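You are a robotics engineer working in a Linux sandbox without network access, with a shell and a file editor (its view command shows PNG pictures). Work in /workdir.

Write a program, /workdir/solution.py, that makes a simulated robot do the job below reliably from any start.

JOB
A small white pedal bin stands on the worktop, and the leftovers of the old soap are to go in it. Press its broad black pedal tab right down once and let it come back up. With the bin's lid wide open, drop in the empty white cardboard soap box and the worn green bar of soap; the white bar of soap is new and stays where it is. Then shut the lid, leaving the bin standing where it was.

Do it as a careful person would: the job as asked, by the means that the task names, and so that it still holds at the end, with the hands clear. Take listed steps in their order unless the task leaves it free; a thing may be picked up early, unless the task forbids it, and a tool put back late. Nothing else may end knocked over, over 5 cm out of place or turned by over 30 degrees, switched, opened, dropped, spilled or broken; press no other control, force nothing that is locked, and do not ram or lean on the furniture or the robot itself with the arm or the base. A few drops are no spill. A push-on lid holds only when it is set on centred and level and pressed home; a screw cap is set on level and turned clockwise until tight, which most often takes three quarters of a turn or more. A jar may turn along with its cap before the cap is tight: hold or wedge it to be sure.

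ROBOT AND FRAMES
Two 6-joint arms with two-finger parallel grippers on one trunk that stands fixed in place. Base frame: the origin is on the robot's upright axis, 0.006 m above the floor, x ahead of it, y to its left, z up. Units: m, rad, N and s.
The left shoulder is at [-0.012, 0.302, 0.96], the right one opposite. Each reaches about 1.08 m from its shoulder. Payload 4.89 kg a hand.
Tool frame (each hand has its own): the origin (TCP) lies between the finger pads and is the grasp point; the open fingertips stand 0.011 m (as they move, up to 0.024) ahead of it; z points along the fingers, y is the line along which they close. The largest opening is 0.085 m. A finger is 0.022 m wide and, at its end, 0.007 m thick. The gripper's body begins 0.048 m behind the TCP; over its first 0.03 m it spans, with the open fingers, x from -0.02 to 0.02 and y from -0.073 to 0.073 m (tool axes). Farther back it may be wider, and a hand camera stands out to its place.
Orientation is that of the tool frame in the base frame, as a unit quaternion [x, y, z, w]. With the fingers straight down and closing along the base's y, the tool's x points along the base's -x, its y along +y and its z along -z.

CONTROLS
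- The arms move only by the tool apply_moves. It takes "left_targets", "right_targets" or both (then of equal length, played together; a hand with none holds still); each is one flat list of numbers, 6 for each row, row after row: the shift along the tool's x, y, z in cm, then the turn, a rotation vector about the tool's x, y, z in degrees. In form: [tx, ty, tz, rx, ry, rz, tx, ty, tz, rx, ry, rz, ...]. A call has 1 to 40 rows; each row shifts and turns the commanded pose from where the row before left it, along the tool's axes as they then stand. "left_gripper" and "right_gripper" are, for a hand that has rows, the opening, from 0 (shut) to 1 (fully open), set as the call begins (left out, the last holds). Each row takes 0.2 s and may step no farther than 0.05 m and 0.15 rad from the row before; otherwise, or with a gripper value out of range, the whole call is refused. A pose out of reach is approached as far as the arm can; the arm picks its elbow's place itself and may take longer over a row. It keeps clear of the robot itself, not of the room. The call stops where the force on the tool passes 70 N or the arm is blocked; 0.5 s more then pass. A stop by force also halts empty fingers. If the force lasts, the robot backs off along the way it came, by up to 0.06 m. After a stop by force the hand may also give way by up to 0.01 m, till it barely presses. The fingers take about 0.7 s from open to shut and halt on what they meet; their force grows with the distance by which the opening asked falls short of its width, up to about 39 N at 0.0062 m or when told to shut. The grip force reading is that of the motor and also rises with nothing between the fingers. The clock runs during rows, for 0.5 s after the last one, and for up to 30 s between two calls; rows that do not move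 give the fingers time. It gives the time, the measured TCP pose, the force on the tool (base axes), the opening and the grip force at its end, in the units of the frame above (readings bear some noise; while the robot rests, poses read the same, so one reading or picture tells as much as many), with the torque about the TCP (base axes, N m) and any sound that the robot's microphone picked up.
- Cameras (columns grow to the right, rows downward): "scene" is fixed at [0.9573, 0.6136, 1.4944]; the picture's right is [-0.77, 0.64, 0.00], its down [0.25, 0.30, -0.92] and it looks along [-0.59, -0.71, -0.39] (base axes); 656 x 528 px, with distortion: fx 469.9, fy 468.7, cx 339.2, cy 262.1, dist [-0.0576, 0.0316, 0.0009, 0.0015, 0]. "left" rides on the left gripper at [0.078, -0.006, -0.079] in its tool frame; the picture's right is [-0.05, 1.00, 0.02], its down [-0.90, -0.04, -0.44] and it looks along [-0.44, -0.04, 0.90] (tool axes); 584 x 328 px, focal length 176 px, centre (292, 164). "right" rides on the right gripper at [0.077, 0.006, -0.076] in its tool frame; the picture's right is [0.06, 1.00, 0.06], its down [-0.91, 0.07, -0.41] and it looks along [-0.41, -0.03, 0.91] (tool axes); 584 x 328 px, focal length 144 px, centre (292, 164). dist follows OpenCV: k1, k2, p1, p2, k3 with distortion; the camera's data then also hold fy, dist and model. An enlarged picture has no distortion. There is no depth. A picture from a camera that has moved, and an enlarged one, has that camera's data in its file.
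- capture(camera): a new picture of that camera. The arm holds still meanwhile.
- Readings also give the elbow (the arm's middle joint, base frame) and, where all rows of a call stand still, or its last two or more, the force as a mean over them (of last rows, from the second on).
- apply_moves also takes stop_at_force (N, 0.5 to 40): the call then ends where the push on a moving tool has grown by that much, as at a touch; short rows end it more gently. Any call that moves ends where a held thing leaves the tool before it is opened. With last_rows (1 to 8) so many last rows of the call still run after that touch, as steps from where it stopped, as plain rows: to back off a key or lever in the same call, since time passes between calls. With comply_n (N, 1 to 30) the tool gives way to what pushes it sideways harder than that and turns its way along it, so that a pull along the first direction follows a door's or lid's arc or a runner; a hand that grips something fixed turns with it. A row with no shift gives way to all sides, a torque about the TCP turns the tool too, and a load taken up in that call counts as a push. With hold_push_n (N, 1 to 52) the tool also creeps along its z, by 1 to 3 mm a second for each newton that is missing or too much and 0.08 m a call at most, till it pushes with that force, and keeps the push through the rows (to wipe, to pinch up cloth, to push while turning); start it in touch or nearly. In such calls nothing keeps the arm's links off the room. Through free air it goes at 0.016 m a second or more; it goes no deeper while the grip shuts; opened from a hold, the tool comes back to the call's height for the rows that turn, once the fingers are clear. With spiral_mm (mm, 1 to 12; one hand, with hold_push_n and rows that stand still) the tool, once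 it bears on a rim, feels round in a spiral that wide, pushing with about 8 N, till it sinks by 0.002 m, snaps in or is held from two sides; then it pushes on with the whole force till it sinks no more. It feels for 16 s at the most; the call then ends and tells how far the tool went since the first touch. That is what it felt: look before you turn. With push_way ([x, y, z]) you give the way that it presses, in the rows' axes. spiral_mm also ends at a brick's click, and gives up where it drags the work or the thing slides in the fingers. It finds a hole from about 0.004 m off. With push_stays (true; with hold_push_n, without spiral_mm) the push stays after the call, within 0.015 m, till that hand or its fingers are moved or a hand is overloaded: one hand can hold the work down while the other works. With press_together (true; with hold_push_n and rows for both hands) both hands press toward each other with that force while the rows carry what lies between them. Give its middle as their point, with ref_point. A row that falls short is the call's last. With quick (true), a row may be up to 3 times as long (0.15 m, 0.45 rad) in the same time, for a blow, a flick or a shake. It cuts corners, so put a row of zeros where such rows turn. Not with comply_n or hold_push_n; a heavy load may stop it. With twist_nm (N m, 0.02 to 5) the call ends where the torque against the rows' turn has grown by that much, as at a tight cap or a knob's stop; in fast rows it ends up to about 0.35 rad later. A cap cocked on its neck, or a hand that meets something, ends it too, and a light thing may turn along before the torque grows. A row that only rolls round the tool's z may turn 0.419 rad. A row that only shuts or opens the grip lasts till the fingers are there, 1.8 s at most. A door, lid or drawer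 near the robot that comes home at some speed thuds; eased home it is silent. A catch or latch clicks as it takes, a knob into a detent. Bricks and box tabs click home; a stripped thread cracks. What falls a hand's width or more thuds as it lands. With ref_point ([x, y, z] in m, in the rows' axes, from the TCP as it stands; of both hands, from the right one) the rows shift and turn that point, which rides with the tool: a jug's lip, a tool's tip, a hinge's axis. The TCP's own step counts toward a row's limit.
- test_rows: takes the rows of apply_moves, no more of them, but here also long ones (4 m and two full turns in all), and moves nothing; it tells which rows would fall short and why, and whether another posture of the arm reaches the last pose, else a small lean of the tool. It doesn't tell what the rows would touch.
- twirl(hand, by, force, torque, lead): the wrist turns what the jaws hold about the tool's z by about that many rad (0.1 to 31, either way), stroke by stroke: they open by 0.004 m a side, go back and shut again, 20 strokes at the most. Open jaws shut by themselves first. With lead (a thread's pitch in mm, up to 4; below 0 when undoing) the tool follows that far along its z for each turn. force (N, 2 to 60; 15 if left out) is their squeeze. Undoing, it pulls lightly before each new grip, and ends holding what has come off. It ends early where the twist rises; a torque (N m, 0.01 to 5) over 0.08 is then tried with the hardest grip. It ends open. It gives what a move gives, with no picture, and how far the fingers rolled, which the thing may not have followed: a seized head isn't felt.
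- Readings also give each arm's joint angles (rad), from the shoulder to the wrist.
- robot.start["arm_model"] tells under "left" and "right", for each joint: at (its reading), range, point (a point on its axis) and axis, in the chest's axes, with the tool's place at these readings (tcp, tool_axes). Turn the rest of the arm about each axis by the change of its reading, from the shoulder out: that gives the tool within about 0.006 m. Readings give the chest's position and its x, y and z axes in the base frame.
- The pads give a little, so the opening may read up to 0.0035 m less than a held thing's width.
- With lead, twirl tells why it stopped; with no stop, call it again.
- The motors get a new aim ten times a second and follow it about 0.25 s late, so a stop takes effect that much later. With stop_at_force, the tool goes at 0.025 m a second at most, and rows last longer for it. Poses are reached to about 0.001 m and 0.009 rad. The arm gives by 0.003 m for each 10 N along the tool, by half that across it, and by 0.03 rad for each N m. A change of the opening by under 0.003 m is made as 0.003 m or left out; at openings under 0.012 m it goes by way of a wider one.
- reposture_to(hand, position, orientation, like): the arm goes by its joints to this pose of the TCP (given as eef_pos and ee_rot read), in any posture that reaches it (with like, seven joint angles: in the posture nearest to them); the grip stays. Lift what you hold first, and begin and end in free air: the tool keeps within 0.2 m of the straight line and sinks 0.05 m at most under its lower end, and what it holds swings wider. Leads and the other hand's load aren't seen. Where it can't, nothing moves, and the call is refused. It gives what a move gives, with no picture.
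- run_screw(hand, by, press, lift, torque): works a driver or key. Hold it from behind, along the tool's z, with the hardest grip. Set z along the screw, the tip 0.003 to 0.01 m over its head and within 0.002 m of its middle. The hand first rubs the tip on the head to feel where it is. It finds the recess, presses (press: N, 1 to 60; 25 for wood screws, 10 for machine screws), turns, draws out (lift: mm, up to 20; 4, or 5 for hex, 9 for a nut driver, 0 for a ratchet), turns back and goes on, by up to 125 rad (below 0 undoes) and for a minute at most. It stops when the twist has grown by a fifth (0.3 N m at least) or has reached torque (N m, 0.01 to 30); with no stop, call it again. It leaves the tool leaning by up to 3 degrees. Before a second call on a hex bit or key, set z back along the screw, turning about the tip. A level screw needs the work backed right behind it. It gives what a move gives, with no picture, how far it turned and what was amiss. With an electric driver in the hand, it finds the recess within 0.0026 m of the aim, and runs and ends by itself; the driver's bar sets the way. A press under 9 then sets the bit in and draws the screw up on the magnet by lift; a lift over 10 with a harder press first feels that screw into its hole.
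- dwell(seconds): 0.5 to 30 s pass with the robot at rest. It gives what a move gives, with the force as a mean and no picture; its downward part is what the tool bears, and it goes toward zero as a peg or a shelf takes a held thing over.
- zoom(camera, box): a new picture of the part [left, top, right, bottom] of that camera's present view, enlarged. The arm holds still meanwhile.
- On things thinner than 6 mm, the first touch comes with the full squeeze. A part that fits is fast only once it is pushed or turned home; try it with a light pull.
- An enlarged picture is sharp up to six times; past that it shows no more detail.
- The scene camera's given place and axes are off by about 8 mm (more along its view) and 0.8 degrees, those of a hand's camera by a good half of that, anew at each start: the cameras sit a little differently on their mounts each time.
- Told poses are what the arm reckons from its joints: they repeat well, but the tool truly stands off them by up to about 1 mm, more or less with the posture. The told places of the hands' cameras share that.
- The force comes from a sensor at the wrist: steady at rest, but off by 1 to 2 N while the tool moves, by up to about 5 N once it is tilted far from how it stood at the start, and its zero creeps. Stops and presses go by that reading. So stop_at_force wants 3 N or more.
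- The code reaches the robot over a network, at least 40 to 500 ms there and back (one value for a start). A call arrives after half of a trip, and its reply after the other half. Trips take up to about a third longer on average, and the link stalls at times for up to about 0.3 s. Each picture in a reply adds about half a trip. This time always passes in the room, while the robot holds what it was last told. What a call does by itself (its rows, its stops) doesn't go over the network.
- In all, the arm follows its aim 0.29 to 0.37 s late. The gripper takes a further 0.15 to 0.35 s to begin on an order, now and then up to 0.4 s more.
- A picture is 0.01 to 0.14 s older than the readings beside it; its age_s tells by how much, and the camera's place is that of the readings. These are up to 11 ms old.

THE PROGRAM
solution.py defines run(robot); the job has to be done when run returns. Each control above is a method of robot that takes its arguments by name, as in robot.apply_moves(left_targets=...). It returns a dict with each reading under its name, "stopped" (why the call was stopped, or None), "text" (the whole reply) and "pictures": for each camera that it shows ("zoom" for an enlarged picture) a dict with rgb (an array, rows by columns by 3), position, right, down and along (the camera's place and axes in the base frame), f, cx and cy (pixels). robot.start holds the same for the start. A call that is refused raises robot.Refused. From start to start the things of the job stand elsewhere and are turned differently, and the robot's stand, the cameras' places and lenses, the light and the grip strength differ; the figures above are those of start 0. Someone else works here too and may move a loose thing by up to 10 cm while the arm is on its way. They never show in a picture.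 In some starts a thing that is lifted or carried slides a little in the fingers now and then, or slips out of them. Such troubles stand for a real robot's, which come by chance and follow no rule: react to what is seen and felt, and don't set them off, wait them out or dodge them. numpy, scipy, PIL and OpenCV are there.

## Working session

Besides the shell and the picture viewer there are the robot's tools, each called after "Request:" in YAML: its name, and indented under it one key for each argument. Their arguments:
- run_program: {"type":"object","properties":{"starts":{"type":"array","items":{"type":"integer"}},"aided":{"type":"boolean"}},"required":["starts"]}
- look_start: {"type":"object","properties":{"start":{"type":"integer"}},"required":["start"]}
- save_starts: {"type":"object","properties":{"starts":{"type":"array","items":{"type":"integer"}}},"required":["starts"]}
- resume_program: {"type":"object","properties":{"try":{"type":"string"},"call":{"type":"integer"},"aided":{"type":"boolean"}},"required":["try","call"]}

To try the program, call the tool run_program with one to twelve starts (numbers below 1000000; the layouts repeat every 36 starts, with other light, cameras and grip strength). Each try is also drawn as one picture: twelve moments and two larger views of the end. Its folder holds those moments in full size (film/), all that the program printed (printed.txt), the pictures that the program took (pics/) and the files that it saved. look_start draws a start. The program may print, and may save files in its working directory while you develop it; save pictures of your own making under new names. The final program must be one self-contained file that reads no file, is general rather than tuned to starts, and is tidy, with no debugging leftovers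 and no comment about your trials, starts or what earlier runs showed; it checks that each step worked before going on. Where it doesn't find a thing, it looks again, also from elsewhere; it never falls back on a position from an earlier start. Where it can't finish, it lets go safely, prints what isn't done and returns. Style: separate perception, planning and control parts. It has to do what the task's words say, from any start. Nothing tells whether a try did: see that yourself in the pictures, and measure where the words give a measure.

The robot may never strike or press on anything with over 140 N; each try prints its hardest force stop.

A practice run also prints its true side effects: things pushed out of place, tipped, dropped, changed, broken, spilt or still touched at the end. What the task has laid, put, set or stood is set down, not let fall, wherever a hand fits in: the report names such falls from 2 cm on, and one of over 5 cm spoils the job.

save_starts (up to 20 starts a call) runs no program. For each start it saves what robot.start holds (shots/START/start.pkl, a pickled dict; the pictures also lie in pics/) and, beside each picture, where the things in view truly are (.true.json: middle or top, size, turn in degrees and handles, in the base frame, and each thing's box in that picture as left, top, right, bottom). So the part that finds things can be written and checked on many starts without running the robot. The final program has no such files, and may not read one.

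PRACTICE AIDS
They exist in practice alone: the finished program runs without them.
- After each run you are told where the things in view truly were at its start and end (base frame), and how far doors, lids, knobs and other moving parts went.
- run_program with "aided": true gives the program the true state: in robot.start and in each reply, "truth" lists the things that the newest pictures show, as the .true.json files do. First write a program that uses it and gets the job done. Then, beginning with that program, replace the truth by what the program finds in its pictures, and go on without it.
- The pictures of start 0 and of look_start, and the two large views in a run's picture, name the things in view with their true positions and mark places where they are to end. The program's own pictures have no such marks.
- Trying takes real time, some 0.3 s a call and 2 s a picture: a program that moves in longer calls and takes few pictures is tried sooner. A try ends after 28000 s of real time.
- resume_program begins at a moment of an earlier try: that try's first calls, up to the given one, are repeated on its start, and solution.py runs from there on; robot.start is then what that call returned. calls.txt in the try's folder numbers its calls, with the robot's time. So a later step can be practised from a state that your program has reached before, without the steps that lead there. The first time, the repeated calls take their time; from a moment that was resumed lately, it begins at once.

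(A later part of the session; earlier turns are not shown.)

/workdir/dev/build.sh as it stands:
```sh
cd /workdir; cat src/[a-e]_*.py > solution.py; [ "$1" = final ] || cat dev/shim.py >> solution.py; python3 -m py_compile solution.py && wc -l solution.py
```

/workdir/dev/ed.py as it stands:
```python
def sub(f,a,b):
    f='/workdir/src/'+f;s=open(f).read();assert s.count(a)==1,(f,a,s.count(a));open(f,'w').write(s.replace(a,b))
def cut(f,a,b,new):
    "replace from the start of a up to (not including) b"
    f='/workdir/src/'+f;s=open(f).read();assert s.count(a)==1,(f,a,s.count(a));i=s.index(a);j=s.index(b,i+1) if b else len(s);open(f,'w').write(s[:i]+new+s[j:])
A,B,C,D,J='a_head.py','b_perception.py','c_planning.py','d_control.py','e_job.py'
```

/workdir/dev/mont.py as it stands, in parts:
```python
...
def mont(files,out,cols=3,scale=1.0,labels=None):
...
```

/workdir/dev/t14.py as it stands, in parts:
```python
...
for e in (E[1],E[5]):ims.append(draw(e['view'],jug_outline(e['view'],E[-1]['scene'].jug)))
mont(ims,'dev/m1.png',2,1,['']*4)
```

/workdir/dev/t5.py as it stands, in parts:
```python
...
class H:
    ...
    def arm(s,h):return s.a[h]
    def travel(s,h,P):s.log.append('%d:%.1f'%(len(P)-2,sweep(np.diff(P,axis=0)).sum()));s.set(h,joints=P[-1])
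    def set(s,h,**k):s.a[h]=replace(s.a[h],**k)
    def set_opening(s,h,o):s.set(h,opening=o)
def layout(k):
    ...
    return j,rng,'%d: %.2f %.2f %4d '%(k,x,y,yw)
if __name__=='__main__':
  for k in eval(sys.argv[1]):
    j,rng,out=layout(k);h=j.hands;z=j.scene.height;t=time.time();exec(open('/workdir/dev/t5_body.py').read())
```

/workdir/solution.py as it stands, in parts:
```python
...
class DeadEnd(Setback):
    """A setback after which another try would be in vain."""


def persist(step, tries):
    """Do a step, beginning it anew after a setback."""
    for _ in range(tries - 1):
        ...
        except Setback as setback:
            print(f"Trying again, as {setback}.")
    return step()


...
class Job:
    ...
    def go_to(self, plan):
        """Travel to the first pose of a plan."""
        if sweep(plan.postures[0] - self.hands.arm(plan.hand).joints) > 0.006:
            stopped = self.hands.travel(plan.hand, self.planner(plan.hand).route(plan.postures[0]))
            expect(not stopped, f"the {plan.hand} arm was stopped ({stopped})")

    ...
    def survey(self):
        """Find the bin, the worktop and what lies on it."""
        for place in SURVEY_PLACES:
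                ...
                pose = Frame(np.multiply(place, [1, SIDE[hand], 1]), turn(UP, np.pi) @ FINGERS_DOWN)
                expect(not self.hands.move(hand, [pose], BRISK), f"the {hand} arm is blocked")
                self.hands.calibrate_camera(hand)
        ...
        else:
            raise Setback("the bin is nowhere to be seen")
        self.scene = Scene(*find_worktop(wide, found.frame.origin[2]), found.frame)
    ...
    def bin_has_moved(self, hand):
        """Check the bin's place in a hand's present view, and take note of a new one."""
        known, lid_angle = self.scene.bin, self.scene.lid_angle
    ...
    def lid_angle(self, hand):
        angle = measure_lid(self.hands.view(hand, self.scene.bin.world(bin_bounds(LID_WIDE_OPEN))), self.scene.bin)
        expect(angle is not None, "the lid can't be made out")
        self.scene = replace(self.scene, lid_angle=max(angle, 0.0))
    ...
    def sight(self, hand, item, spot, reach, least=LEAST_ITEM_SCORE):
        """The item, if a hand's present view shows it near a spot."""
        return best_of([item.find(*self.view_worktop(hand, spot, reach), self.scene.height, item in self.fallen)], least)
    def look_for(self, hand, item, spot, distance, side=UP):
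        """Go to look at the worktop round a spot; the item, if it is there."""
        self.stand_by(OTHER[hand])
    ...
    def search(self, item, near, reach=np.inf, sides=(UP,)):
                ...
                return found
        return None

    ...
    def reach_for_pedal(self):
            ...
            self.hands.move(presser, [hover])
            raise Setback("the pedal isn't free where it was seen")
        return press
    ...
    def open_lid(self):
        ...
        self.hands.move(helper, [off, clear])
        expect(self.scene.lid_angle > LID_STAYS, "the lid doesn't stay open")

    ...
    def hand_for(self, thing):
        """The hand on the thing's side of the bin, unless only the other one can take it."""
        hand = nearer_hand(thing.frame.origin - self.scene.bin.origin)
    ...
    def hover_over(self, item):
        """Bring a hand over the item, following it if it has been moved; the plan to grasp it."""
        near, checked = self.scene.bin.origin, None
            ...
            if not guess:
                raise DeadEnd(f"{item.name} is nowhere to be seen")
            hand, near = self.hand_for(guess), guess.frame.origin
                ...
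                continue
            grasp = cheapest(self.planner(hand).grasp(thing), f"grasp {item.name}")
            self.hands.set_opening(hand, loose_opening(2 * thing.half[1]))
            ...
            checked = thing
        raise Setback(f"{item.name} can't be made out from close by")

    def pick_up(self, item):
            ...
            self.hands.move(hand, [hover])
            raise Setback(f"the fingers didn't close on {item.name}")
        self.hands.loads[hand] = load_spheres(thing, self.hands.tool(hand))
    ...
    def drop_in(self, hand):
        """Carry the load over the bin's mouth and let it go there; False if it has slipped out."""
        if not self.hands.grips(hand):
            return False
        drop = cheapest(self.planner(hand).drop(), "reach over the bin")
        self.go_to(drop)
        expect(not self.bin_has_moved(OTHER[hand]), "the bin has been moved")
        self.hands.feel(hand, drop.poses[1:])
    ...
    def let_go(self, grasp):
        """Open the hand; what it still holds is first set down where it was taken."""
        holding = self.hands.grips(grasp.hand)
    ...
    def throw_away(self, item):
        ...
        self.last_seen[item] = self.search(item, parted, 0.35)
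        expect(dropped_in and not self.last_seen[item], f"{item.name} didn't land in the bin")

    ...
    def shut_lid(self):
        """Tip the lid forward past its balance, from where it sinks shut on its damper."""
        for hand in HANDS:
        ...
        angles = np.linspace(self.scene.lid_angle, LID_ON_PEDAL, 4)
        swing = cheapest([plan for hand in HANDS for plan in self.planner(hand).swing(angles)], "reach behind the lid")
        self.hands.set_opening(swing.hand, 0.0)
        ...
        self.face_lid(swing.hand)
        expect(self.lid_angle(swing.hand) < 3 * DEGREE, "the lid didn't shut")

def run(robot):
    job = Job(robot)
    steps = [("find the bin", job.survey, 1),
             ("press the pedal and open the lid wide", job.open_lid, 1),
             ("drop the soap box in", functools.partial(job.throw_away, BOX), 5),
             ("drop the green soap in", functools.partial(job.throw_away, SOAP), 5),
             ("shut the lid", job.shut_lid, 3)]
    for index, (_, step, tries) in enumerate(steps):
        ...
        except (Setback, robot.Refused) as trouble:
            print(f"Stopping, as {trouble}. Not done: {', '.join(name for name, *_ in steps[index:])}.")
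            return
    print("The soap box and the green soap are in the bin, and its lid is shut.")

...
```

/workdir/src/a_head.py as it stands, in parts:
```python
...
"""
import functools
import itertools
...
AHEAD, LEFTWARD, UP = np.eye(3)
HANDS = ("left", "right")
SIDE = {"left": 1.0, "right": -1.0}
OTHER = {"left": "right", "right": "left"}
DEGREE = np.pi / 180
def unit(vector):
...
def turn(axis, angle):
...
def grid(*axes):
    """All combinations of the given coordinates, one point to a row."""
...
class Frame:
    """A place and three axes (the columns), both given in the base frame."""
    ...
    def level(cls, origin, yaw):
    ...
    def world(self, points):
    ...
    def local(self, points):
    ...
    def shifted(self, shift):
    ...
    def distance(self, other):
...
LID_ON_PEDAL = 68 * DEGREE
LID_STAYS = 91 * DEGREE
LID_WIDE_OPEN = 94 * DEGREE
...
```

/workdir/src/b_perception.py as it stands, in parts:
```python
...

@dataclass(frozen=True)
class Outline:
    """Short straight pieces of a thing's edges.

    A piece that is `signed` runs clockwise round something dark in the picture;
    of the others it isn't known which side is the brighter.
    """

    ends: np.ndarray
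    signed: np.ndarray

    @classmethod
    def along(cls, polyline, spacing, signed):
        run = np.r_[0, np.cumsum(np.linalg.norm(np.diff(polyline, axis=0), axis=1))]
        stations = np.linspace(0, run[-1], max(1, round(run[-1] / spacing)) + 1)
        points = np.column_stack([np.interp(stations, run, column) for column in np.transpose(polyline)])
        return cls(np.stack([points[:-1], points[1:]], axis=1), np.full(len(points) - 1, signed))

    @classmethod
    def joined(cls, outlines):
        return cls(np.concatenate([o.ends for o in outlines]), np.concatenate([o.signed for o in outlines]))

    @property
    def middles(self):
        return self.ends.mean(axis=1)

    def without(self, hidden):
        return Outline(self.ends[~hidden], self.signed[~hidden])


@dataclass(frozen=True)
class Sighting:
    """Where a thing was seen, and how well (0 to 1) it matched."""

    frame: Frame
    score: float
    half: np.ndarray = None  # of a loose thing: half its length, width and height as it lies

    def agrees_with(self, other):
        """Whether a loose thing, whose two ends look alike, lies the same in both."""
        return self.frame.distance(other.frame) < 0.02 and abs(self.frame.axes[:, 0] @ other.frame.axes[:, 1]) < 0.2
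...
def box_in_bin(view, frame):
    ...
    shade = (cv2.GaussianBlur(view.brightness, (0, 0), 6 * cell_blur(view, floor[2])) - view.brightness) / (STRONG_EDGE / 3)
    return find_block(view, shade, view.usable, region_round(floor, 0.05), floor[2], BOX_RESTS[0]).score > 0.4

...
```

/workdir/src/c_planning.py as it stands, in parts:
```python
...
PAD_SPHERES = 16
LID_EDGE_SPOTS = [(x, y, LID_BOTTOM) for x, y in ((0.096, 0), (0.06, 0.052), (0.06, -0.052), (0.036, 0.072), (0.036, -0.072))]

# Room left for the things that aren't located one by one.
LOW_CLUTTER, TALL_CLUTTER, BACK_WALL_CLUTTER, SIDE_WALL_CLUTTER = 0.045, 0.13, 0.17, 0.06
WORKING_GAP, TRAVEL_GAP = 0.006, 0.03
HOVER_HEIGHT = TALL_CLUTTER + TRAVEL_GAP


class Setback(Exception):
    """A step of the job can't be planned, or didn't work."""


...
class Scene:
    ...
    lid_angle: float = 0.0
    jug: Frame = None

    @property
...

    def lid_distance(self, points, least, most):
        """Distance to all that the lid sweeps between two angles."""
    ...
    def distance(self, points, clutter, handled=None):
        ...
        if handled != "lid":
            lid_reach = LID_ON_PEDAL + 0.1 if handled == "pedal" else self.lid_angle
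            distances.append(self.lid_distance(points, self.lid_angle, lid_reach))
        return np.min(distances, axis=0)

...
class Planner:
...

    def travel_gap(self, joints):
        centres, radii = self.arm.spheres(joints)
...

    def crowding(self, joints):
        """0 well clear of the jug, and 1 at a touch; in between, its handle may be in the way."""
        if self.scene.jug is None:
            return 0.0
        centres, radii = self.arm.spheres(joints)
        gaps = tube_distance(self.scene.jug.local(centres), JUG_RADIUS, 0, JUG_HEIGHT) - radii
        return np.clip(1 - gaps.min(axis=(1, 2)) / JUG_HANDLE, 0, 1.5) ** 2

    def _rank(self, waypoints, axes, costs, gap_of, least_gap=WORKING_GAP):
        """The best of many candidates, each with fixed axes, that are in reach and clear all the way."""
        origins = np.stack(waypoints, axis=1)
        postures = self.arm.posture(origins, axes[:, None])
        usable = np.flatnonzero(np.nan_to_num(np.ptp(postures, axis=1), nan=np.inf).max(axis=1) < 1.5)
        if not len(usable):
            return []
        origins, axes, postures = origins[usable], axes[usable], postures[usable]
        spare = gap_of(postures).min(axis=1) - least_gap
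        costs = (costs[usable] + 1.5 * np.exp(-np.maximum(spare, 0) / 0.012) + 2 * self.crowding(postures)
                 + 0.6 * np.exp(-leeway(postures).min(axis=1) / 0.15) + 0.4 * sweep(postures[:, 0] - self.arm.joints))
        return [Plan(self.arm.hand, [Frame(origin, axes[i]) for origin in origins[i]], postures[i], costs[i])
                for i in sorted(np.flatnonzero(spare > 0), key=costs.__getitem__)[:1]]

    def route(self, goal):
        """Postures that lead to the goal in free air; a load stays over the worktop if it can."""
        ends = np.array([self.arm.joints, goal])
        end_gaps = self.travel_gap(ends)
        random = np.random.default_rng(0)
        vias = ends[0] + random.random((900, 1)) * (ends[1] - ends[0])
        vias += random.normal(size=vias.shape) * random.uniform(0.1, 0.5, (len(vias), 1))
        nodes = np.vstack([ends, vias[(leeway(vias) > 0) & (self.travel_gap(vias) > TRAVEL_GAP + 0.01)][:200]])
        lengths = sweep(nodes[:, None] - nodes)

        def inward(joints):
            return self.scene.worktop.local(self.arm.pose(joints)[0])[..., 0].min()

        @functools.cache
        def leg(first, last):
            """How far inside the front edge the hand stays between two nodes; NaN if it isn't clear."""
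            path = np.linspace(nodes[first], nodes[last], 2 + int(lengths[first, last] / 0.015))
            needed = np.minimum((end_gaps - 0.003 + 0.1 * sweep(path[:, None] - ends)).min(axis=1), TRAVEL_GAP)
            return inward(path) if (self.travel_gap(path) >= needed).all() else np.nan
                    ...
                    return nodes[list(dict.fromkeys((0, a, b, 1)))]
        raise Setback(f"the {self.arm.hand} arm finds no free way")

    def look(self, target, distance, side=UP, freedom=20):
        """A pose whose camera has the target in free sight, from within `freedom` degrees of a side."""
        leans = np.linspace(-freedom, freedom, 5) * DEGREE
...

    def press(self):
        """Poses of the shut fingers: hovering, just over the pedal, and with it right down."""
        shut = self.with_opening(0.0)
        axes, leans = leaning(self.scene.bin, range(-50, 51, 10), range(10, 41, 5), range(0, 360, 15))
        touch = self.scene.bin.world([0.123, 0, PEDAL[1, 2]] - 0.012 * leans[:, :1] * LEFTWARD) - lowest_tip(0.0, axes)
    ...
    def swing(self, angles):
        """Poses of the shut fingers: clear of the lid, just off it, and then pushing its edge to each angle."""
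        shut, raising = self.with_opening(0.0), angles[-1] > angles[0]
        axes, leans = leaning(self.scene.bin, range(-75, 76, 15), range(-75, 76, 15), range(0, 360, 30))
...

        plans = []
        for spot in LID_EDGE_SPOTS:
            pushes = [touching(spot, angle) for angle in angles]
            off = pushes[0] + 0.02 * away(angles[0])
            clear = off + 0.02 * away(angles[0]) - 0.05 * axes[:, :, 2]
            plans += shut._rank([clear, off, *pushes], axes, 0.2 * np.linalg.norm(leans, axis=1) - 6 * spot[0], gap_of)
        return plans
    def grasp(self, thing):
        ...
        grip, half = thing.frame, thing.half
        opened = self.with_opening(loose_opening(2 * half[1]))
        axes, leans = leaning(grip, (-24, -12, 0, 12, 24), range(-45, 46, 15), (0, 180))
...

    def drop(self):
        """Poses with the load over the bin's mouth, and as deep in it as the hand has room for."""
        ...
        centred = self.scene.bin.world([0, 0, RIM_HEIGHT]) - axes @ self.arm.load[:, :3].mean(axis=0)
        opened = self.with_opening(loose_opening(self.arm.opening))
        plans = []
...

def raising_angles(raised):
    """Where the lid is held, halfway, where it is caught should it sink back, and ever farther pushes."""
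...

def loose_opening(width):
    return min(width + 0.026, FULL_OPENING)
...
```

```bash
cd /workdir; cat > dev/t16.py <<'E'
from t5 import *
def plot(j,name):
    ims=[]
    for ax in((1,0),(1,2)):
        im=np.full((300,420,3),255,'u1');P=lambda p:(int(210-p[1]*230),int(270-p[0]*230) if ax[1]==0 else int(290-(p[2]-.8)*230))
        b=j.scene.bin
        for pts in [b.world(circle(.095,z)) for z in(0,.225)]+[b.world(corners(PEDAL)),lid_frame(b,j.scene.lid_angle).world(LID_SURFACE)]:cv2.polylines(im,[cv2.convexHull(np.array([P(p) for p in pts]))],True,(0,0,0))
        for h,c in zip(HANDS,((255,0,0),(0,0,255))):
            a=j.hands.arm(h)
            for p,r in zip(*a.spheres(a.joints)):cv2.circle(im,P(p),int(r*230),c)
        ims.append(im)
    return np.vstack(ims)
if __name__=='__main__':
  ims=[]
  for k in (64,16,95,108,59):
    j,rng,out=layout(k)
    for q in HANDS:
        P=j.planner(q).alone().press();out+=' %s %s'%(q,[round(p.cost,1) for p in P])
        if P:j.hands.set(q,joints=P[0].postures[1],opening=0)
    print(out)
    if k==64:j.scene=replace(j.scene,lid_angle=LID_ON_PEDAL);j.hands.set('left',joints=JOINTS_ASIDE);ims.append(plot(j,''))
  for k in (72,47):
    j,rng,out=layout(k);h=j.hands;z=j.scene.height;g0=j.go_to;last=[0]
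    def go(p):last[0]=p;g0(p)
    j.go_to=go;exec(open('dev/t5_body.py').read());p=last[0];print(h.arm(p.hand).joints.round(2),p.postures[0].round(2),j.planner(p.hand).travel_gap(np.array([h.arm(p.hand).joints,p.postures[0]])));a=plot(j,'');h.set(p.hand,joints=p.postures[0]);ims.append(np.minimum(a//2+127,plot(j,'')))
  mont(ims,'dev/m1.png',3,1,['']*3)
E
python3 dev/t16.py
```

```text
64: 0.64 -0.15  -65  left [] right [np.float64(1.0)]
16: 0.58 -0.14  -54  left [] right [np.float64(1.0)]
95: 0.69 -0.10  -42  left [] right [np.float64(1.2)]
108: 0.65 -0.14  -53  left [] right [np.float64(1.1)]
59: 0.67 -0.14  -44  left [] right [np.float64(1.2)]
72: 0.52 -0.10 -138 press l c1.4 FAIL the right arm finds no free way
[-0.81  0.02  0.9   0.69  1.03 -1.41] [-0.   -0.37  1.12  1.02  1.31  1.59] [0.01707516 0.11074598]
47: 0.67 -0.04 -142 press l c1.1 swing face FAIL the left arm finds no free way
[ 0.93  0.61  1.13  1.73  2.18 -0.25] [-0.04 -0.64  1.91  2.09  1.03 -1.43] [-0.02271867  0.17077906]
```

View /workdir/dev/m1.png

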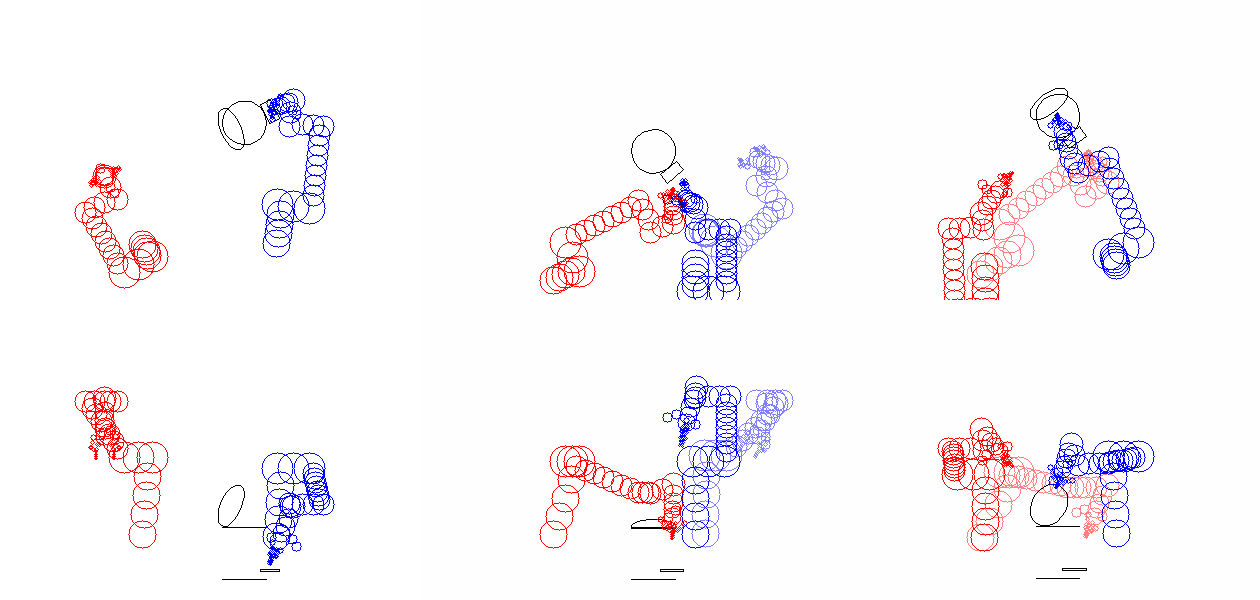

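```bash
cd /workdir; cat > dev/t17.py <<'E'
from t5 import *
import common
S0=list(LID_EDGE_SPOTS)
S1=[(x,y,LID_BOTTOM) for x,y in[(0.105,0),(0.1,.026),(0.1,-.026),(0.01,.08),(0.01,-.08),(-.015,.079),(-.015,-.079)]]
for k in (64,16,95,108,59):
    j,rng,out=layout(k);p=j.planner('right').alone().press()[0];j.hands.set('right',joints=p.postures[1],opening=0);j.scene=replace(j.scene,lid_angle=LID_ON_PEDAL);A=raising_angles(LID_ON_PEDAL)
    pl=j.planner('left')
    for name,q,a in(('all',pl,A),('alone',pl.alone(),A),('hold',pl,A[0]+np.array([0,.01]))):
        r=''
        for s in S0+S1:common.LID_EDGE_SPOTS[:]=[s];r+='X' if q.swing(a) else '.'
        out+=' %s %s'%(name,r)
    print(out)
E
python3 dev/t17.py
```

```text
64: 0.64 -0.15  -65  all .......X.X.X alone ..X.X..X.X.X hold .......X.X.X
16: 0.58 -0.14  -54  all ......X...X. alone ..X.X.XX.XXX hold ......X...X.
95: 0.69 -0.10  -42  all ......X..... alone ..X.X.XX.X.. hold ......X.....
108: 0.65 -0.14  -53  all .......X.... alone ..X.X..X.X.X hold .......X....
59: 0.67 -0.14  -44  all ......X..... alone ..X.X.XX.X.. hold ......X.....
```

```bash
cd /workdir/dev; python3 - <<'E'
from ed import *
sub(B,"BOX_RESTS[0]).score > 0.4","BOX_RESTS[0]).score > 0.48")
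sub(A,"import functools","import contextlib\nimport functools")
sub(A,"LID_STAYS = 91 * DEGREE","LID_STAYS = 88 * DEGREE")
cut(C,"LID_EDGE_SPOTS =","\n\n# Room left",'''LID_EDGE_SPOTS = np.unique([(x, side * y, LID_BOTTOM) for side in (1, -1) for x, y in
                            ((0.096, 0), (0.1, 0.026), (0.06, 0.052), (0.036, 0.072), (-0.015, 0.079))], axis=0)''')
sub(C,'''    """A step of the job can't be planned, or didn't work."""
''','''    """A step of the job didn't work."""


class NoRoom(Setback):
    """A motion can't be planned."""
''')
sub(C,"    jug: Frame = None\n","    lid_swing: float = 0.0  # by which the lid is about to rise\n    jugs: tuple = ()  # wherever one seems to stand\n")
cut(C,"            lid_reach = ","        return np.min(distances","            distances.append(self.lid_distance(points, self.lid_angle, self.lid_angle + self.lid_swing))\n")
cut(C,"@dataclass(frozen=True)\nclass Plan:","    def travel_gap",'''@dataclass(frozen=True)
class Plan:
    """Tool poses to pass through in straight lines, and the arm's postures there."""

    planner: "Planner"
    poses: list
    postures: np.ndarray
    cost: float

    @property
    def hand(self):
        return self.planner.arm.hand

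    @property
    def swept_arm(self):
        return replace(self.planner.arm, joints=self.postures)

    @functools.cached_property
    def way(self):
        """Postures that lead to the first pose, or None."""
        return self.planner.route(self.postures[0])


def choose(plans, purpose):
    """The cheapest plan to which there is a free way."""
    for plan in sorted(plans, key=lambda plan: plan.cost)[:4]:
        if plan.way is not None:
            return plan
    raise NoRoom(f"there is no room to {purpose}")


@dataclass(frozen=True)
class Planner:
    """Plans for one arm that keep clear of the other.  They come as lists, which are empty if nothing works."""

    scene: Scene
    arm: Arm
    other: Arm

    def with_arm(self, **changes):
        return replace(self, arm=replace(self.arm, **changes))

    def with_lid(self, least, most):
        return replace(self, scene=replace(self.scene, lid_angle=least, lid_swing=most - least))

    def alone(self):
        return replace(self, other=replace(self.other, joints=JOINTS_ASIDE))

    def _distance(self, points, clutter, handled=None):
        centres, radii = self.other.spheres(np.atleast_2d(self.other.joints))
        to_other = np.min([(cdist(points.reshape(-1, 3), each) - radii).min(axis=1) for each in centres], axis=0)
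        return np.minimum(self.scene.distance(points, clutter, handled), to_other.reshape(points.shape[:-1]) - 0.02)

''')
cut(C,"    def crowding(","        lengths = sweep(nodes",'''    def crowding(self, joints):
        """0 well clear of a jug, and 1 at a touch; in between, its handle may be in the way."""
        centres, radii = self.arm.spheres(joints)
        gaps = [tube_distance(jug.local(centres), JUG_RADIUS, 0, JUG_HEIGHT) - radii for jug in self.scene.jugs]
        return sum(np.clip(1 - gap.min(axis=(1, 2)) / JUG_HANDLE, 0, 1.5) ** 2 for gap in gaps)

    def _rank(self, waypoints, axes, costs, gap_of, least_gap=WORKING_GAP):
        """Of many candidates, each with fixed axes, the best few that differ, are in reach and stay clear."""
        origins = np.stack(waypoints, axis=1)
        postures = self.arm.posture(origins, axes[:, None])
        usable = np.flatnonzero(np.nan_to_num(np.ptp(postures, axis=1), nan=np.inf).max(axis=1) < 1.5)
        if not len(usable):
            return []
        origins, axes, postures = origins[usable], axes[usable], postures[usable]
        spare = gap_of(postures).min(axis=1) - least_gap
        costs = (costs[usable] + 1.5 * np.exp(-np.maximum(spare, 0) / 0.012) + 2 * self.crowding(postures)
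                 + 0.6 * np.exp(-leeway(postures).min(axis=1) / 0.15) + 0.4 * sweep(postures[:, 0] - self.arm.joints))
        plans, left = [], spare > 0
        while left.any() and len(plans) < 3:
            best = np.argmin(np.where(left, costs, np.inf))
            plans.append(Plan(self, [Frame(origin, axes[best]) for origin in origins[best]], postures[best], costs[best]))
            left &= sweep(postures[:, 0] - postures[best, 0]) > 0.2
        return plans

    def _stopovers(self, ends):
        """Free postures between two others: over the way between them, and strewn round it."""
        origins, axes = self.arm.pose(np.linspace(*ends, 5))
        raised = [self.arm.posture(origins * [1, 1, 0] + (origins[[0, -1], 2].max() + extra) * UP, axes)
                  for extra in (0.0, 0.05, 0.12, 0.2)]
        random = np.random.default_rng(0)
        strewn = ends[0] + random.random((900, 1)) * (ends[1] - ends[0])
        strewn += random.normal(size=strewn.shape) * random.uniform(0.1, 0.5, (len(strewn), 1))
        postures = np.vstack([*raised, strewn])
        return postures[(leeway(postures) > 0) & (self.travel_gap(postures) > TRAVEL_GAP + 0.01)][:200]

    def route(self, goal):
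        """Postures that lead to the goal in free air, or None; a load stays over the worktop if it can."""
        ends = np.array([self.arm.joints, goal])
        end_gaps = self.travel_gap(ends)
        nodes = np.vstack([ends, self._stopovers(ends)])
''')
sub(C,'''        raise Setback(f"the {self.arm.hand} arm finds no free way")''',"        return None")
sub(C,'"""A pose whose camera','"""Poses whose camera')
sub(C,'''    def press(self):''','''    def stand_by(self):
        """Poses on the arm's own side, with the bin in view."""
        return self.look(self.scene.bin.world(0.2 * UP), 0.62, np.array([-0.2, SIDE[self.arm.hand], 0.8]), 14)

    def watch_lid(self):
        """Poses from which the lid is seen about edge-on, so that its angle shows well."""
        homeward = unit((SHOULDER * self.arm.mirror - self.scene.bin.origin) * [1, 1, 0])
        hinge_axis = self.scene.bin.axes[:, 1]
        side = np.copysign(1, hinge_axis @ homeward) * hinge_axis + 0.5 * homeward + UP
        return self.look(self.scene.bin.world([-0.04, 0, RIM_HEIGHT]), 0.52, side, 24) or self.stand_by()

    def press(self):''')
sub(C,"        shut = self.with_opening(0.0)\n","        shut = self.with_arm(opening=0.0).with_lid(0.0, LID_ON_PEDAL + 0.1)\n")
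sub(C,"self.with_opening(0.0), angles","self.with_arm(opening=0.0), angles")
sub(C,"self.with_opening(loose_opening(2 * half[1]))","self.with_arm(opening=loose_opening(2 * half[1]))")
sub(C,"self.with_opening(loose_opening(self.arm.opening))","self.with_arm(opening=loose_opening(self.arm.opening))")
sub(C,"""            plans += shut._rank([clear, off, *pushes], axes, 0.2 * np.linalg.norm(leans, axis=1) - 6 * spot[0], gap_of)""",
"""            costs = 0.2 * np.linalg.norm(leans, axis=1) - 5 * spot[0] + 4 * abs(spot[1])
            plans += shut._rank([clear, off, *pushes], axes, costs, gap_of)""")
sub(C,'''    def drop(self):''','''    def nudge(self, thing):
        """Poses of the shut fingers that slide a thing lengthwise into the open: over, at and past its end, and up."""
        shut = self.with_arm(opening=0.0)
        axes, leans = leaning(thing.frame, range(-45, 46, 15), range(-30, 31, 15), range(0, 360, 90))
        lift = axes[:, :, 2] / axes[:, 2:, 2] * HOVER_HEIGHT
        plans = []
        for way in (thing.frame.axes[:, 0], -thing.frame.axes[:, 0]):
            goal = thing.frame.origin + NUDGE * way
            room = min(self.scene.distance(goal, -1.0), self.scene.worktop.local(goal)[0])
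            if room > thing.half[1] + 0.015:
                behind = thing.frame.origin - (thing.half[0] + 0.025) * way + (0.007 - thing.half[2]) * UP
                start = behind - lowest_tip(0.0, axes)
                end = start + (NUDGE + 0.015) * way
                costs = np.linalg.norm(leans, axis=1) - 10 * room
                plans += shut._rank([start + lift, start, end, end + lift], axes, costs, shut.working_gap)
        return plans

    def drop(self):''')
sub(C,"HOVER_HEIGHT = TALL_CLUTTER + TRAVEL_GAP\n","HOVER_HEIGHT = TALL_CLUTTER + TRAVEL_GAP\nNUDGE = 0.09\n")
sub(C,'''        plans = []
        for height in (-0.015, 0.005, 0.03, 0.055):
            costs = 0.8 * np.linalg.norm(leans, axis=1) + 14 * height
''','''        turns = Rotation.from_matrix(self.arm.pose(self.arm.joints)[1].T @ axes).magnitude()
        plans = []
        for height in (-0.015, 0.005, 0.03, 0.055):
            costs = 0.8 * np.linalg.norm(leans, axis=1) + 0.15 * turns + 14 * height
''')
cut(C,"def raising_angles(","def loose_opening",'''# The lid is taken over just under where the pedal holds it, and then pushed ever farther until it stays.
# After each push the finger waits at the catching angle, should the lid sink back.
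HOLDING, CATCHING = LID_ON_PEDAL - 2 * DEGREE, 79 * DEGREE
PUSHES = np.array([92.5, 94.5, 96.5]) * DEGREE


def plan_lid_check(swing, watcher):
    """Where the other arm can see whether the lid stays open while this swing is made."""
    planner = Planner(swing.planner.scene, watcher, swing.swept_arm).with_lid(HOLDING, LID_WIDE_OPEN)
    return choose(planner.watch_lid(), "watch the lid")


def plan_opening(planners):
    """Four plans that fit together: to press the pedal, to watch that, to swing the lid back, and to watch that."""
    for press in sorted((plan for planner in planners for plan in planner.press()), key=lambda plan: plan.cost):
        with contextlib.suppress(NoRoom):
            choose([press], "reach the pedal")
            helping = Planner(press.planner.scene, press.planner.other, press.swept_arm)
            watch = choose(helping.watch_lid(), "watch the lid")
            helping = helping.with_arm(joints=watch.postures[0]).with_lid(LID_ON_PEDAL, LID_ON_PEDAL)
            swing = choose(helping.swing(np.r_[HOLDING, CATCHING, PUSHES]), "take the lid over")
            return press, watch, swing, plan_lid_check(swing, replace(press.planner.arm, joints=press.postures[0]))
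    raise NoRoom("there is no room to work the pedal and the lid")


''')
E
cat > ../src/e_job.py <<'E'
# =============================================================================
# The job
# =============================================================================

SURVEY_PLACES = ((0.48, 0.33, 1.34), (0.58, 0.24, 1.38), (0.40, 0.20, 1.36))  # of the left hand
WORKTOP_HEIGHTS = np.arange(0.79, 0.90, 0.015)
LEAST_BIN_SCORE, LEAST_JUG_SCORE, LEAST_ITEM_SCORE, LEAST_SHADED_SCORE = 0.3, 0.3, 0.55, 0.3


class DeadEnd(Setback):
    """A setback after which another try would be in vain."""


def persist(step, tries):
    """Do a step, beginning it anew after a setback."""
    for _ in range(tries - 1):
        try:
            return step()
        except DeadEnd:
            raise
        except Setback as setback:
            print(f"Trying again, as {setback}.")
    return step()


def expect(condition, complaint, kind=Setback):
    if not condition:
        raise kind(complaint)


def nearer_hand(place):
    return "left" if place[1] > 0 else "right"


class Job:
    def __init__(self, robot):
        self.hands = Hands(robot)
        self.scene = None
        self.last_seen = {}
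        self.fallen = set()

    # ---- Getting about ----

    def planner(self, hand):
        return Planner(self.scene, self.hands.arm(hand), self.hands.arm(OTHER[hand]))

    def go_to(self, plan):
        """Travel to the first pose of a plan."""
        if sweep(plan.way[-1] - plan.way[0]) > 0.006:
            stopped = self.hands.travel(plan.hand, plan.way)
            expect(not stopped, f"the {plan.hand} arm was stopped ({stopped})")

    def look_at(self, hand, target, distance, side=UP, freedom=20):
        """Bring a hand's camera to a good place to see a target, if there is one."""
        with contextlib.suppress(NoRoom):
            self.go_to(choose(self.planner(hand).look(target, distance, side, freedom), "look"))

    def stand_by(self, *hands):
        for hand in hands:
            with contextlib.suppress(NoRoom):
                self.go_to(choose(self.planner(hand).stand_by(), "stand by"))

    # ---- Looking ----

    def survey(self):
        """Find the bin, the worktop and what lies on it."""
        for place in SURVEY_PLACES:
            for hand in HANDS:
                self.hands.set_opening(hand, FULL_OPENING)
                pose = Frame(np.multiply(place, [1, SIDE[hand], 1]), turn(UP, np.pi) @ FINGERS_DOWN)
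                expect(not self.hands.move(hand, [pose], BRISK), f"the {hand} arm is blocked")
                self.hands.calibrate_camera(hand)
            wide = [self.hands.view(hand) for hand in HANDS]
            rough = find_bin(wide, WORKTOP_HEIGHTS, 0.0).frame
            close = [self.hands.view(hand, rough.world(bin_bounds(0.0))) for hand in HANDS]
            found = refine_bin(close, rough, 0.0, free_height=True)
            if found.score >= LEAST_BIN_SCORE:
                self.scene = Scene(*find_worktop(wide, found.frame.origin[2]), found.frame)
                return self.note_loose_things()
        raise Setback("the bin is nowhere to be seen")

    def note_loose_things(self):
        halves = [self.view_worktop(hand, self.scene.worktop.world([0.24, 0.36 * SIDE[hand], 0]), (0.27, 0.36))
                  for hand in HANDS]
        for item in (BOX, SOAP):
            sightings = [item.find(*half, self.scene.height, tumbled=False) for half in halves]
            self.last_seen[item] = best_of(sightings, LEAST_ITEM_SCORE)
        box, jugs = self.last_seen[BOX], [find_jug(*half, self.scene.height) for half in halves]
        jugs = [jug.frame for jug in jugs if jug.score >= LEAST_JUG_SCORE]
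        self.scene = replace(self.scene, jugs=tuple(jug for jug in jugs if not box or jug.distance(box.frame) > 0.09))

    def view_worktop(self, hand, spot, reach):
        """A view of the worktop round a spot, with the bin masked, and that region."""
        region = region_round(spot, reach)
        view = self.hands.view(hand, grid(*region, [self.scene.height]))
        mask_bin(view, self.scene.bin, self.scene.lid_angle)
        return view, region

    def bin_has_moved(self, hand):
        """Check the bin's place in a hand's present view, and take note of a new one."""
        known, lid_angle = self.scene.bin, self.scene.lid_angle

        def fit(frame):
            return refine_bin([self.hands.view(hand, frame.world(bin_bounds(lid_angle)))], frame, lid_angle)

        def elsewhere(frame):
            return frame.distance(known) > 0.016 or frame.angle(known) > 0.12

        found = fit(known)
        if found.score < LEAST_BIN_SCORE or elsewhere(found.frame):
            found = best_of([found, fit(find_bin([self.hands.view(hand)], [self.scene.height], lid_angle).frame)])
        moved = found.score >= LEAST_BIN_SCORE and elsewhere(found.frame)
        if moved:
            self.scene = replace(self.scene, bin=found.frame)
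        return moved

    def lid_angle(self, hand):
        """Measure the lid's angle in a hand's present view, and take note of it."""
        angle = measure_lid(self.hands.view(hand, self.scene.bin.world(bin_bounds(LID_WIDE_OPEN))), self.scene.bin)
        expect(angle is not None, "the lid can't be made out")
        self.scene = replace(self.scene, lid_angle=LID_WIDE_OPEN if angle > LID_STAYS else max(angle, 0.0))
        return angle

    def sight(self, hand, item, spot, reach, least=LEAST_ITEM_SCORE):
        """The item, if a hand's present view shows it near a spot."""
        found = item.find(*self.view_worktop(hand, spot, reach), self.scene.height, tumbled=item in self.fallen)
        return best_of([found], least)

    def look_for(self, hand, item, spot, distance, side=UP):
        """Go to look at the worktop round a spot; the item, if it is there."""
        self.stand_by(OTHER[hand])
        self.hands.set_opening(hand, FULL_OPENING)
        self.look_at(hand, spot, distance, side)
        return self.sight(hand, item, spot, distance / 2)

    def search(self, item, near, reach=np.inf, sides=(UP,)):
        """Look over the worktop piece by piece for an item, beginning near a place."""
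        spots = np.vstack([self.scene.worktop.world(grid((0.13, 0.38), (-0.54, -0.27, 0.0, 0.27, 0.54), [0])),
                           self.scene.bin.world(circle(0.17, 0, 5))])
        spots = spots[np.linalg.norm(spots - self.scene.bin.origin, axis=1) > 0.16]
        distances = np.hypot(*(spots - near)[:, :2].T)
        for side, spot in itertools.product(sides, spots[np.argsort(distances)][np.sort(distances) < reach]):
            if found := self.look_for(nearer_hand(spot), item, spot, 0.46, side):
                return found
        return None

    def seen_in_bin(self, hand, item):
        floor = self.scene.bin.world(0.04 * UP)
        self.stand_by(OTHER[hand])
        self.look_at(hand, floor, 0.4, UP, 8)
        return item.in_bin(self.hands.view(hand, floor + circle(BIN_RADIUS + 0.005, 0)), self.scene.bin)

    # ---- Opening ----

    def reach_for_pedal(self):
        """Bring one hand just over the pedal, with the other watching the lid; the plans for what follows."""
        self.stand_by(*HANDS)
        press, watch, swing, check = plan_opening(map(self.planner, HANDS))
        self.hands.set_opening(press.hand, 0.0)
        self.go_to(press)
        self.go_to(watch)
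        hover, over = press.poses[:2]
        if self.bin_has_moved(watch.hand) or self.hands.feel(press.hand, [over]) or self.bin_has_moved(watch.hand):
            self.hands.move(press.hand, [hover])
            raise Setback("the pedal isn't free where it was seen")
        return press, swing, check

    def press_to_stop(self, press):
        """Press the pedal until it gives no more and the lid is up, which also tells the worktop's exact height."""
        hand, bottom = press.hand, press.poses[-1]
        self.hands.move(hand, [bottom.shifted(0.007 * UP)], CREEPING, stop_at_force=40)
        stalls = 0
        for _ in range(16):
            before = self.hands.tool(hand).origin[2]
            self.hands.shift(hand, -0.0016 * UP, CREEPING)
            height = self.hands.tool(hand).origin[2]
            error = height - bottom.origin[2]
            if before - height < 0.0007 and error < 0.009:
                if self.lid_angle(OTHER[hand]) > LID_ON_PEDAL - 5 * DEGREE * (1 + stalls):
                    self.scene = self.scene.raised(error)
                    return
                stalls += 1
            if error < -0.009 or stalls > 2:
                break
        expect(self.lid_angle(OTHER[hand]) > LID_ON_PEDAL - 5 * DEGREE, "the pedal didn't go right down")

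    def swing_back(self, swing, check):
        """Push the lid, which rests on a finger, back until it stays."""
        clear, off, *lifting = swing.poses[:-len(PUSHES)]
        self.go_to(check)
        try:
            for push in swing.poses[-len(PUSHES):]:
                self.hands.feel(swing.hand, [lifting[-1], push])
                self.hands.wait(1.0)
                self.hands.move(swing.hand, lifting[-1:], GENTLE)
                self.hands.wait(6.0)
                if self.lid_angle(check.hand) > LID_STAYS:
                    return
        finally:
            self.hands.move(swing.hand, [off, clear])
        raise Setback("the lid doesn't stay open")

    def open_lid(self):
        """Press the pedal once, take the raised lid over, let the pedal up and swing the lid back."""
        press, swing, check = persist(self.reach_for_pedal, 4)
        try:
            self.press_to_stop(press)
            self.hands.set_opening(swing.hand, 0.0)
            self.go_to(swing)
            self.hands.feel(swing.hand, swing.poses[1:3])
            expect(self.hands.tool(swing.hand).distance(swing.poses[2]) < 0.023, "the finger can't get under the lid")
        finally:
            self.hands.move(press.hand, press.poses[1:2], GENTLE)
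            self.hands.move(press.hand, press.poses[:1])
        self.swing_back(swing, check)

    # ---- Throwing away ----

    def hand_for(self, thing):
        """The hand on the thing's side of the bin, unless only the other one can take it."""
        hand = nearer_hand(thing.frame.origin - self.scene.bin.origin)
        return next((each for each in (hand, OTHER[hand]) if self.planner(each).alone().grasp(thing)), hand)

    def nudge(self, item, thing):
        """Slide an item that the fingers can't get round out into the open."""
        self.stand_by(*HANDS)
        nudge = choose([plan for hand in HANDS for plan in self.planner(hand).nudge(thing)], f"get at {item.name}")
        self.hands.set_opening(nudge.hand, 0.0)
        self.go_to(nudge)
        self.hands.feel(nudge.hand, nudge.poses[1:3])
        self.hands.shift(nudge.hand, nudge.poses[3].origin - nudge.poses[2].origin)

    def hover_over(self, item):
        """Bring a hand over the item, following it if it has been moved; the plan to grasp it."""
        near, checked = self.scene.bin.origin, None
        for _ in range(6):
            guess = self.last_seen[item] or self.search(item, near, sides=(UP, UP - 0.7 * AHEAD))
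            expect(guess, f"{item.name} is nowhere to be seen", DeadEnd)
            hand, near = self.hand_for(guess), guess.frame.origin
            thing = self.last_seen[item] = self.look_for(hand, item, near, 0.36)
            if not thing or thing.frame.distance(guess.frame) > 0.04:
                continue
            grasps = self.planner(hand).grasp(thing)
            if not grasps:
                self.nudge(item, thing)
                continue
            grasp = choose(grasps, f"grasp {item.name}")
            self.hands.set_opening(hand, grasp.planner.arm.opening)
            self.go_to(grasp)
            under_hand = self.sight(hand, item, thing.frame.origin, 0.12, LEAST_SHADED_SCORE)
            if any(other and thing.agrees_with(other) for other in (under_hand, checked)):
                return grasp
            checked = thing
        raise Setback(f"{item.name} can't be made out from close by")

    def pick_up(self, item):
        grasp = self.hover_over(item)
        hand, thing = grasp.hand, self.last_seen[item]
        hover, halfway, held = grasp.poses
        width = 2 * thing.half[1]
        self.hands.feel(hand, [halfway, held])
        if self.hands.tool(hand).distance(held) < 0.005:
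            self.hands.set_opening(hand, width - item.squeeze)
        if not (self.hands.grips(hand) and self.hands.opening(hand) < width + 0.005):
            self.hands.set_opening(hand, grasp.planner.arm.opening)
            self.hands.move(hand, [hover])
            raise Setback(f"the fingers didn't close on {item.name}")
        self.hands.loads[hand] = load_spheres(thing, self.hands.tool(hand))
        return grasp

    def drop_in(self, hand):
        """Carry the load over the bin's mouth and let it go there; False if it has slipped out."""
        if not self.hands.grips(hand):
            return False
        drop = choose(self.planner(hand).drop(), "reach over the bin")
        self.go_to(drop)
        expect(not self.bin_has_moved(OTHER[hand]), "the bin has been moved")
        self.hands.feel(hand, drop.poses[1:])
        held = self.hands.grips(hand)
        self.hands.release(hand)
        self.hands.move(hand, drop.poses[:1])
        return held

    def let_go(self, grasp):
        """Open the hand; what it still holds is first set down where it was taken."""
        hand = grasp.hand
        if self.hands.grips(hand):
            self.go_to(choose([replace(grasp, planner=self.planner(hand))], "put the load back"))
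            self.hands.feel(hand, grasp.poses[1:])
        self.hands.release(hand)
        if self.hands.tool(hand).origin[2] < grasp.poses[0].origin[2] - 0.01:
            self.hands.move(hand, grasp.poses[:1])

    def throw_away(self, item):
        grasp = self.pick_up(item)
        hand = grasp.hand
        try:
            self.hands.move(hand, grasp.poses[:1])
            dropped_in = persist(lambda: self.drop_in(hand), 4)
        finally:
            if len(self.hands.loads[hand]):
                self.let_go(grasp)
        parted = self.hands.tool(hand).origin
        self.fallen.add(item)
        if np.hypot(*self.scene.bin.local(parted)[:2]) < 0.2 and self.seen_in_bin(hand, item):
            return
        self.last_seen[item] = self.search(item, parted, 0.3)
        expect(dropped_in and not self.last_seen[item], f"{item.name} didn't land in the bin")

    # ---- Shutting ----

    def shut_lid(self):
        """Tip the lid forward past its balance, from where it sinks shut on its damper."""
        self.stand_by(*HANDS)
        angles = np.linspace(LID_WIDE_OPEN, LID_ON_PEDAL, 4)
        swing = choose([plan for hand in HANDS for plan in self.planner(hand).swing(angles)], "reach behind the lid")
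        self.hands.set_opening(swing.hand, 0.0)
        self.go_to(swing)
        expect(not self.bin_has_moved(OTHER[swing.hand]), "the bin has been moved")
        self.hands.feel(swing.hand, swing.poses[1:])
        self.hands.move(swing.hand, swing.poses[1::-1])
        self.hands.wait(3.0)
        self.go_to(choose(self.planner(swing.hand).watch_lid(), "watch the lid"))
        expect(self.lid_angle(swing.hand) < 5 * DEGREE, "the lid didn't shut")


def run(robot):
    job = Job(robot)
    steps = [("find the bin", job.survey, 1),
             ("press the pedal and open the lid wide", job.open_lid, 1),
             ("drop the soap box in", functools.partial(job.throw_away, BOX), 6),
             ("drop the green soap in", functools.partial(job.throw_away, SOAP), 6),
             ("shut the lid", job.shut_lid, 3)]
    for index, (_, step, tries) in enumerate(steps):
        try:
            persist(step, tries)
        except (Setback, robot.Refused) as trouble:
            print(f"Stopping, as {trouble}. Not done: {', '.join(name for name, *_ in steps[index:])}.")
            return
    print("The soap box and the green soap are in the bin, and its lid is shut.")
E
python3 - <<'E'
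from ed import *
sub(C,'''    def lid_distance(self''','''    def raised(self, by):
        return replace(self, worktop=self.worktop.shifted(by * UP), bin=self.bin.shifted(by * UP))

    def lid_distance(self''')
E
cat > t5_body.py <<'E'
try:
    j.stand_by(*HANDS);p,w,s,c=plan_opening(map(j.planner,HANDS));P,Q=p.hand,s.hand;out+='press %s c%.1f swing c%.1f t%.0f '%(P[0],p.cost,s.cost,time.time()-t);slow=time.time()-t>15 or p.cost>2.2 or s.cost>2
    h.set(P,opening=0,joints=c.postures[0]);h.set(Q,opening=0,joints=s.postures[0]);j.scene=replace(j.scene,lid_angle=LID_WIDE_OPEN)
    for half,hd in((BOX_RESTS[0],'left'),(SOAP_HALF,'right')):
        while 1:
            f=Frame.level(j.scene.worktop.world([rng.uniform(.04,.25),0.04+SIDE[hd]*rng.uniform(.09,.52),half[2]]),rng.uniform(0,6.3))
            if f.distance(j.scene.bin)>.18 and np.linalg.norm(j.scene.bin.local(f.origin)-[.12,0,0])>.11:break
        th=Sighting(f,1,half);hd=j.hand_for(th);out+='item '
        j.go_to(choose(j.planner(OTHER[hd]).stand_by(),'sb'));h.set(hd,opening=.085);j.go_to(choose(j.planner(hd).look(f.origin,.36),'look'));g=choose(j.planner(hd).grasp(th),'grasp');j.go_to(g);h.set(hd,load=load_spheres(th,g.poses[-1]),opening=2*half[1])
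        out+='drop ';d=choose(j.planner(hd).drop(),'drop');j.go_to(d);h.set(hd,load=NO_LOAD,opening=.08)
        j.go_to(choose(j.planner(hd).look(j.scene.bin.world(0.04*UP),0.4,UP,8),'lookin'))
    out+='shut ';j.stand_by(*HANDS)
    s=choose([pl for q in HANDS for pl in j.planner(q).swing(np.linspace(LID_WIDE_OPEN,LID_ON_PEDAL,4))],'shut');h.set(s.hand,opening=0);j.go_to(s);choose(j.planner(s.hand).watch_lid(),'watch')
    if slow:print(out[:-26],flush=True)
except Setback as e:print(out+'FAIL '+str(e),flush=True)
E
cd ..; bash dev/build.sh; export OMP_NUM_THREADS=1; (python3 dev/t5.py '[16,47,59,*range(120,200)]' > /tmp/p1 2>&1 & python3 dev/t5.py '[64,72,95,108,*range(200,280)]' > /tmp/p2 2>&1; wait; cat /tmp/p1 /tmp/p2)
```

```text
1646 solution.py
Still running in the background as job /tmp/bash_jobs.1000/f6636913bbae (pid 3946).
```

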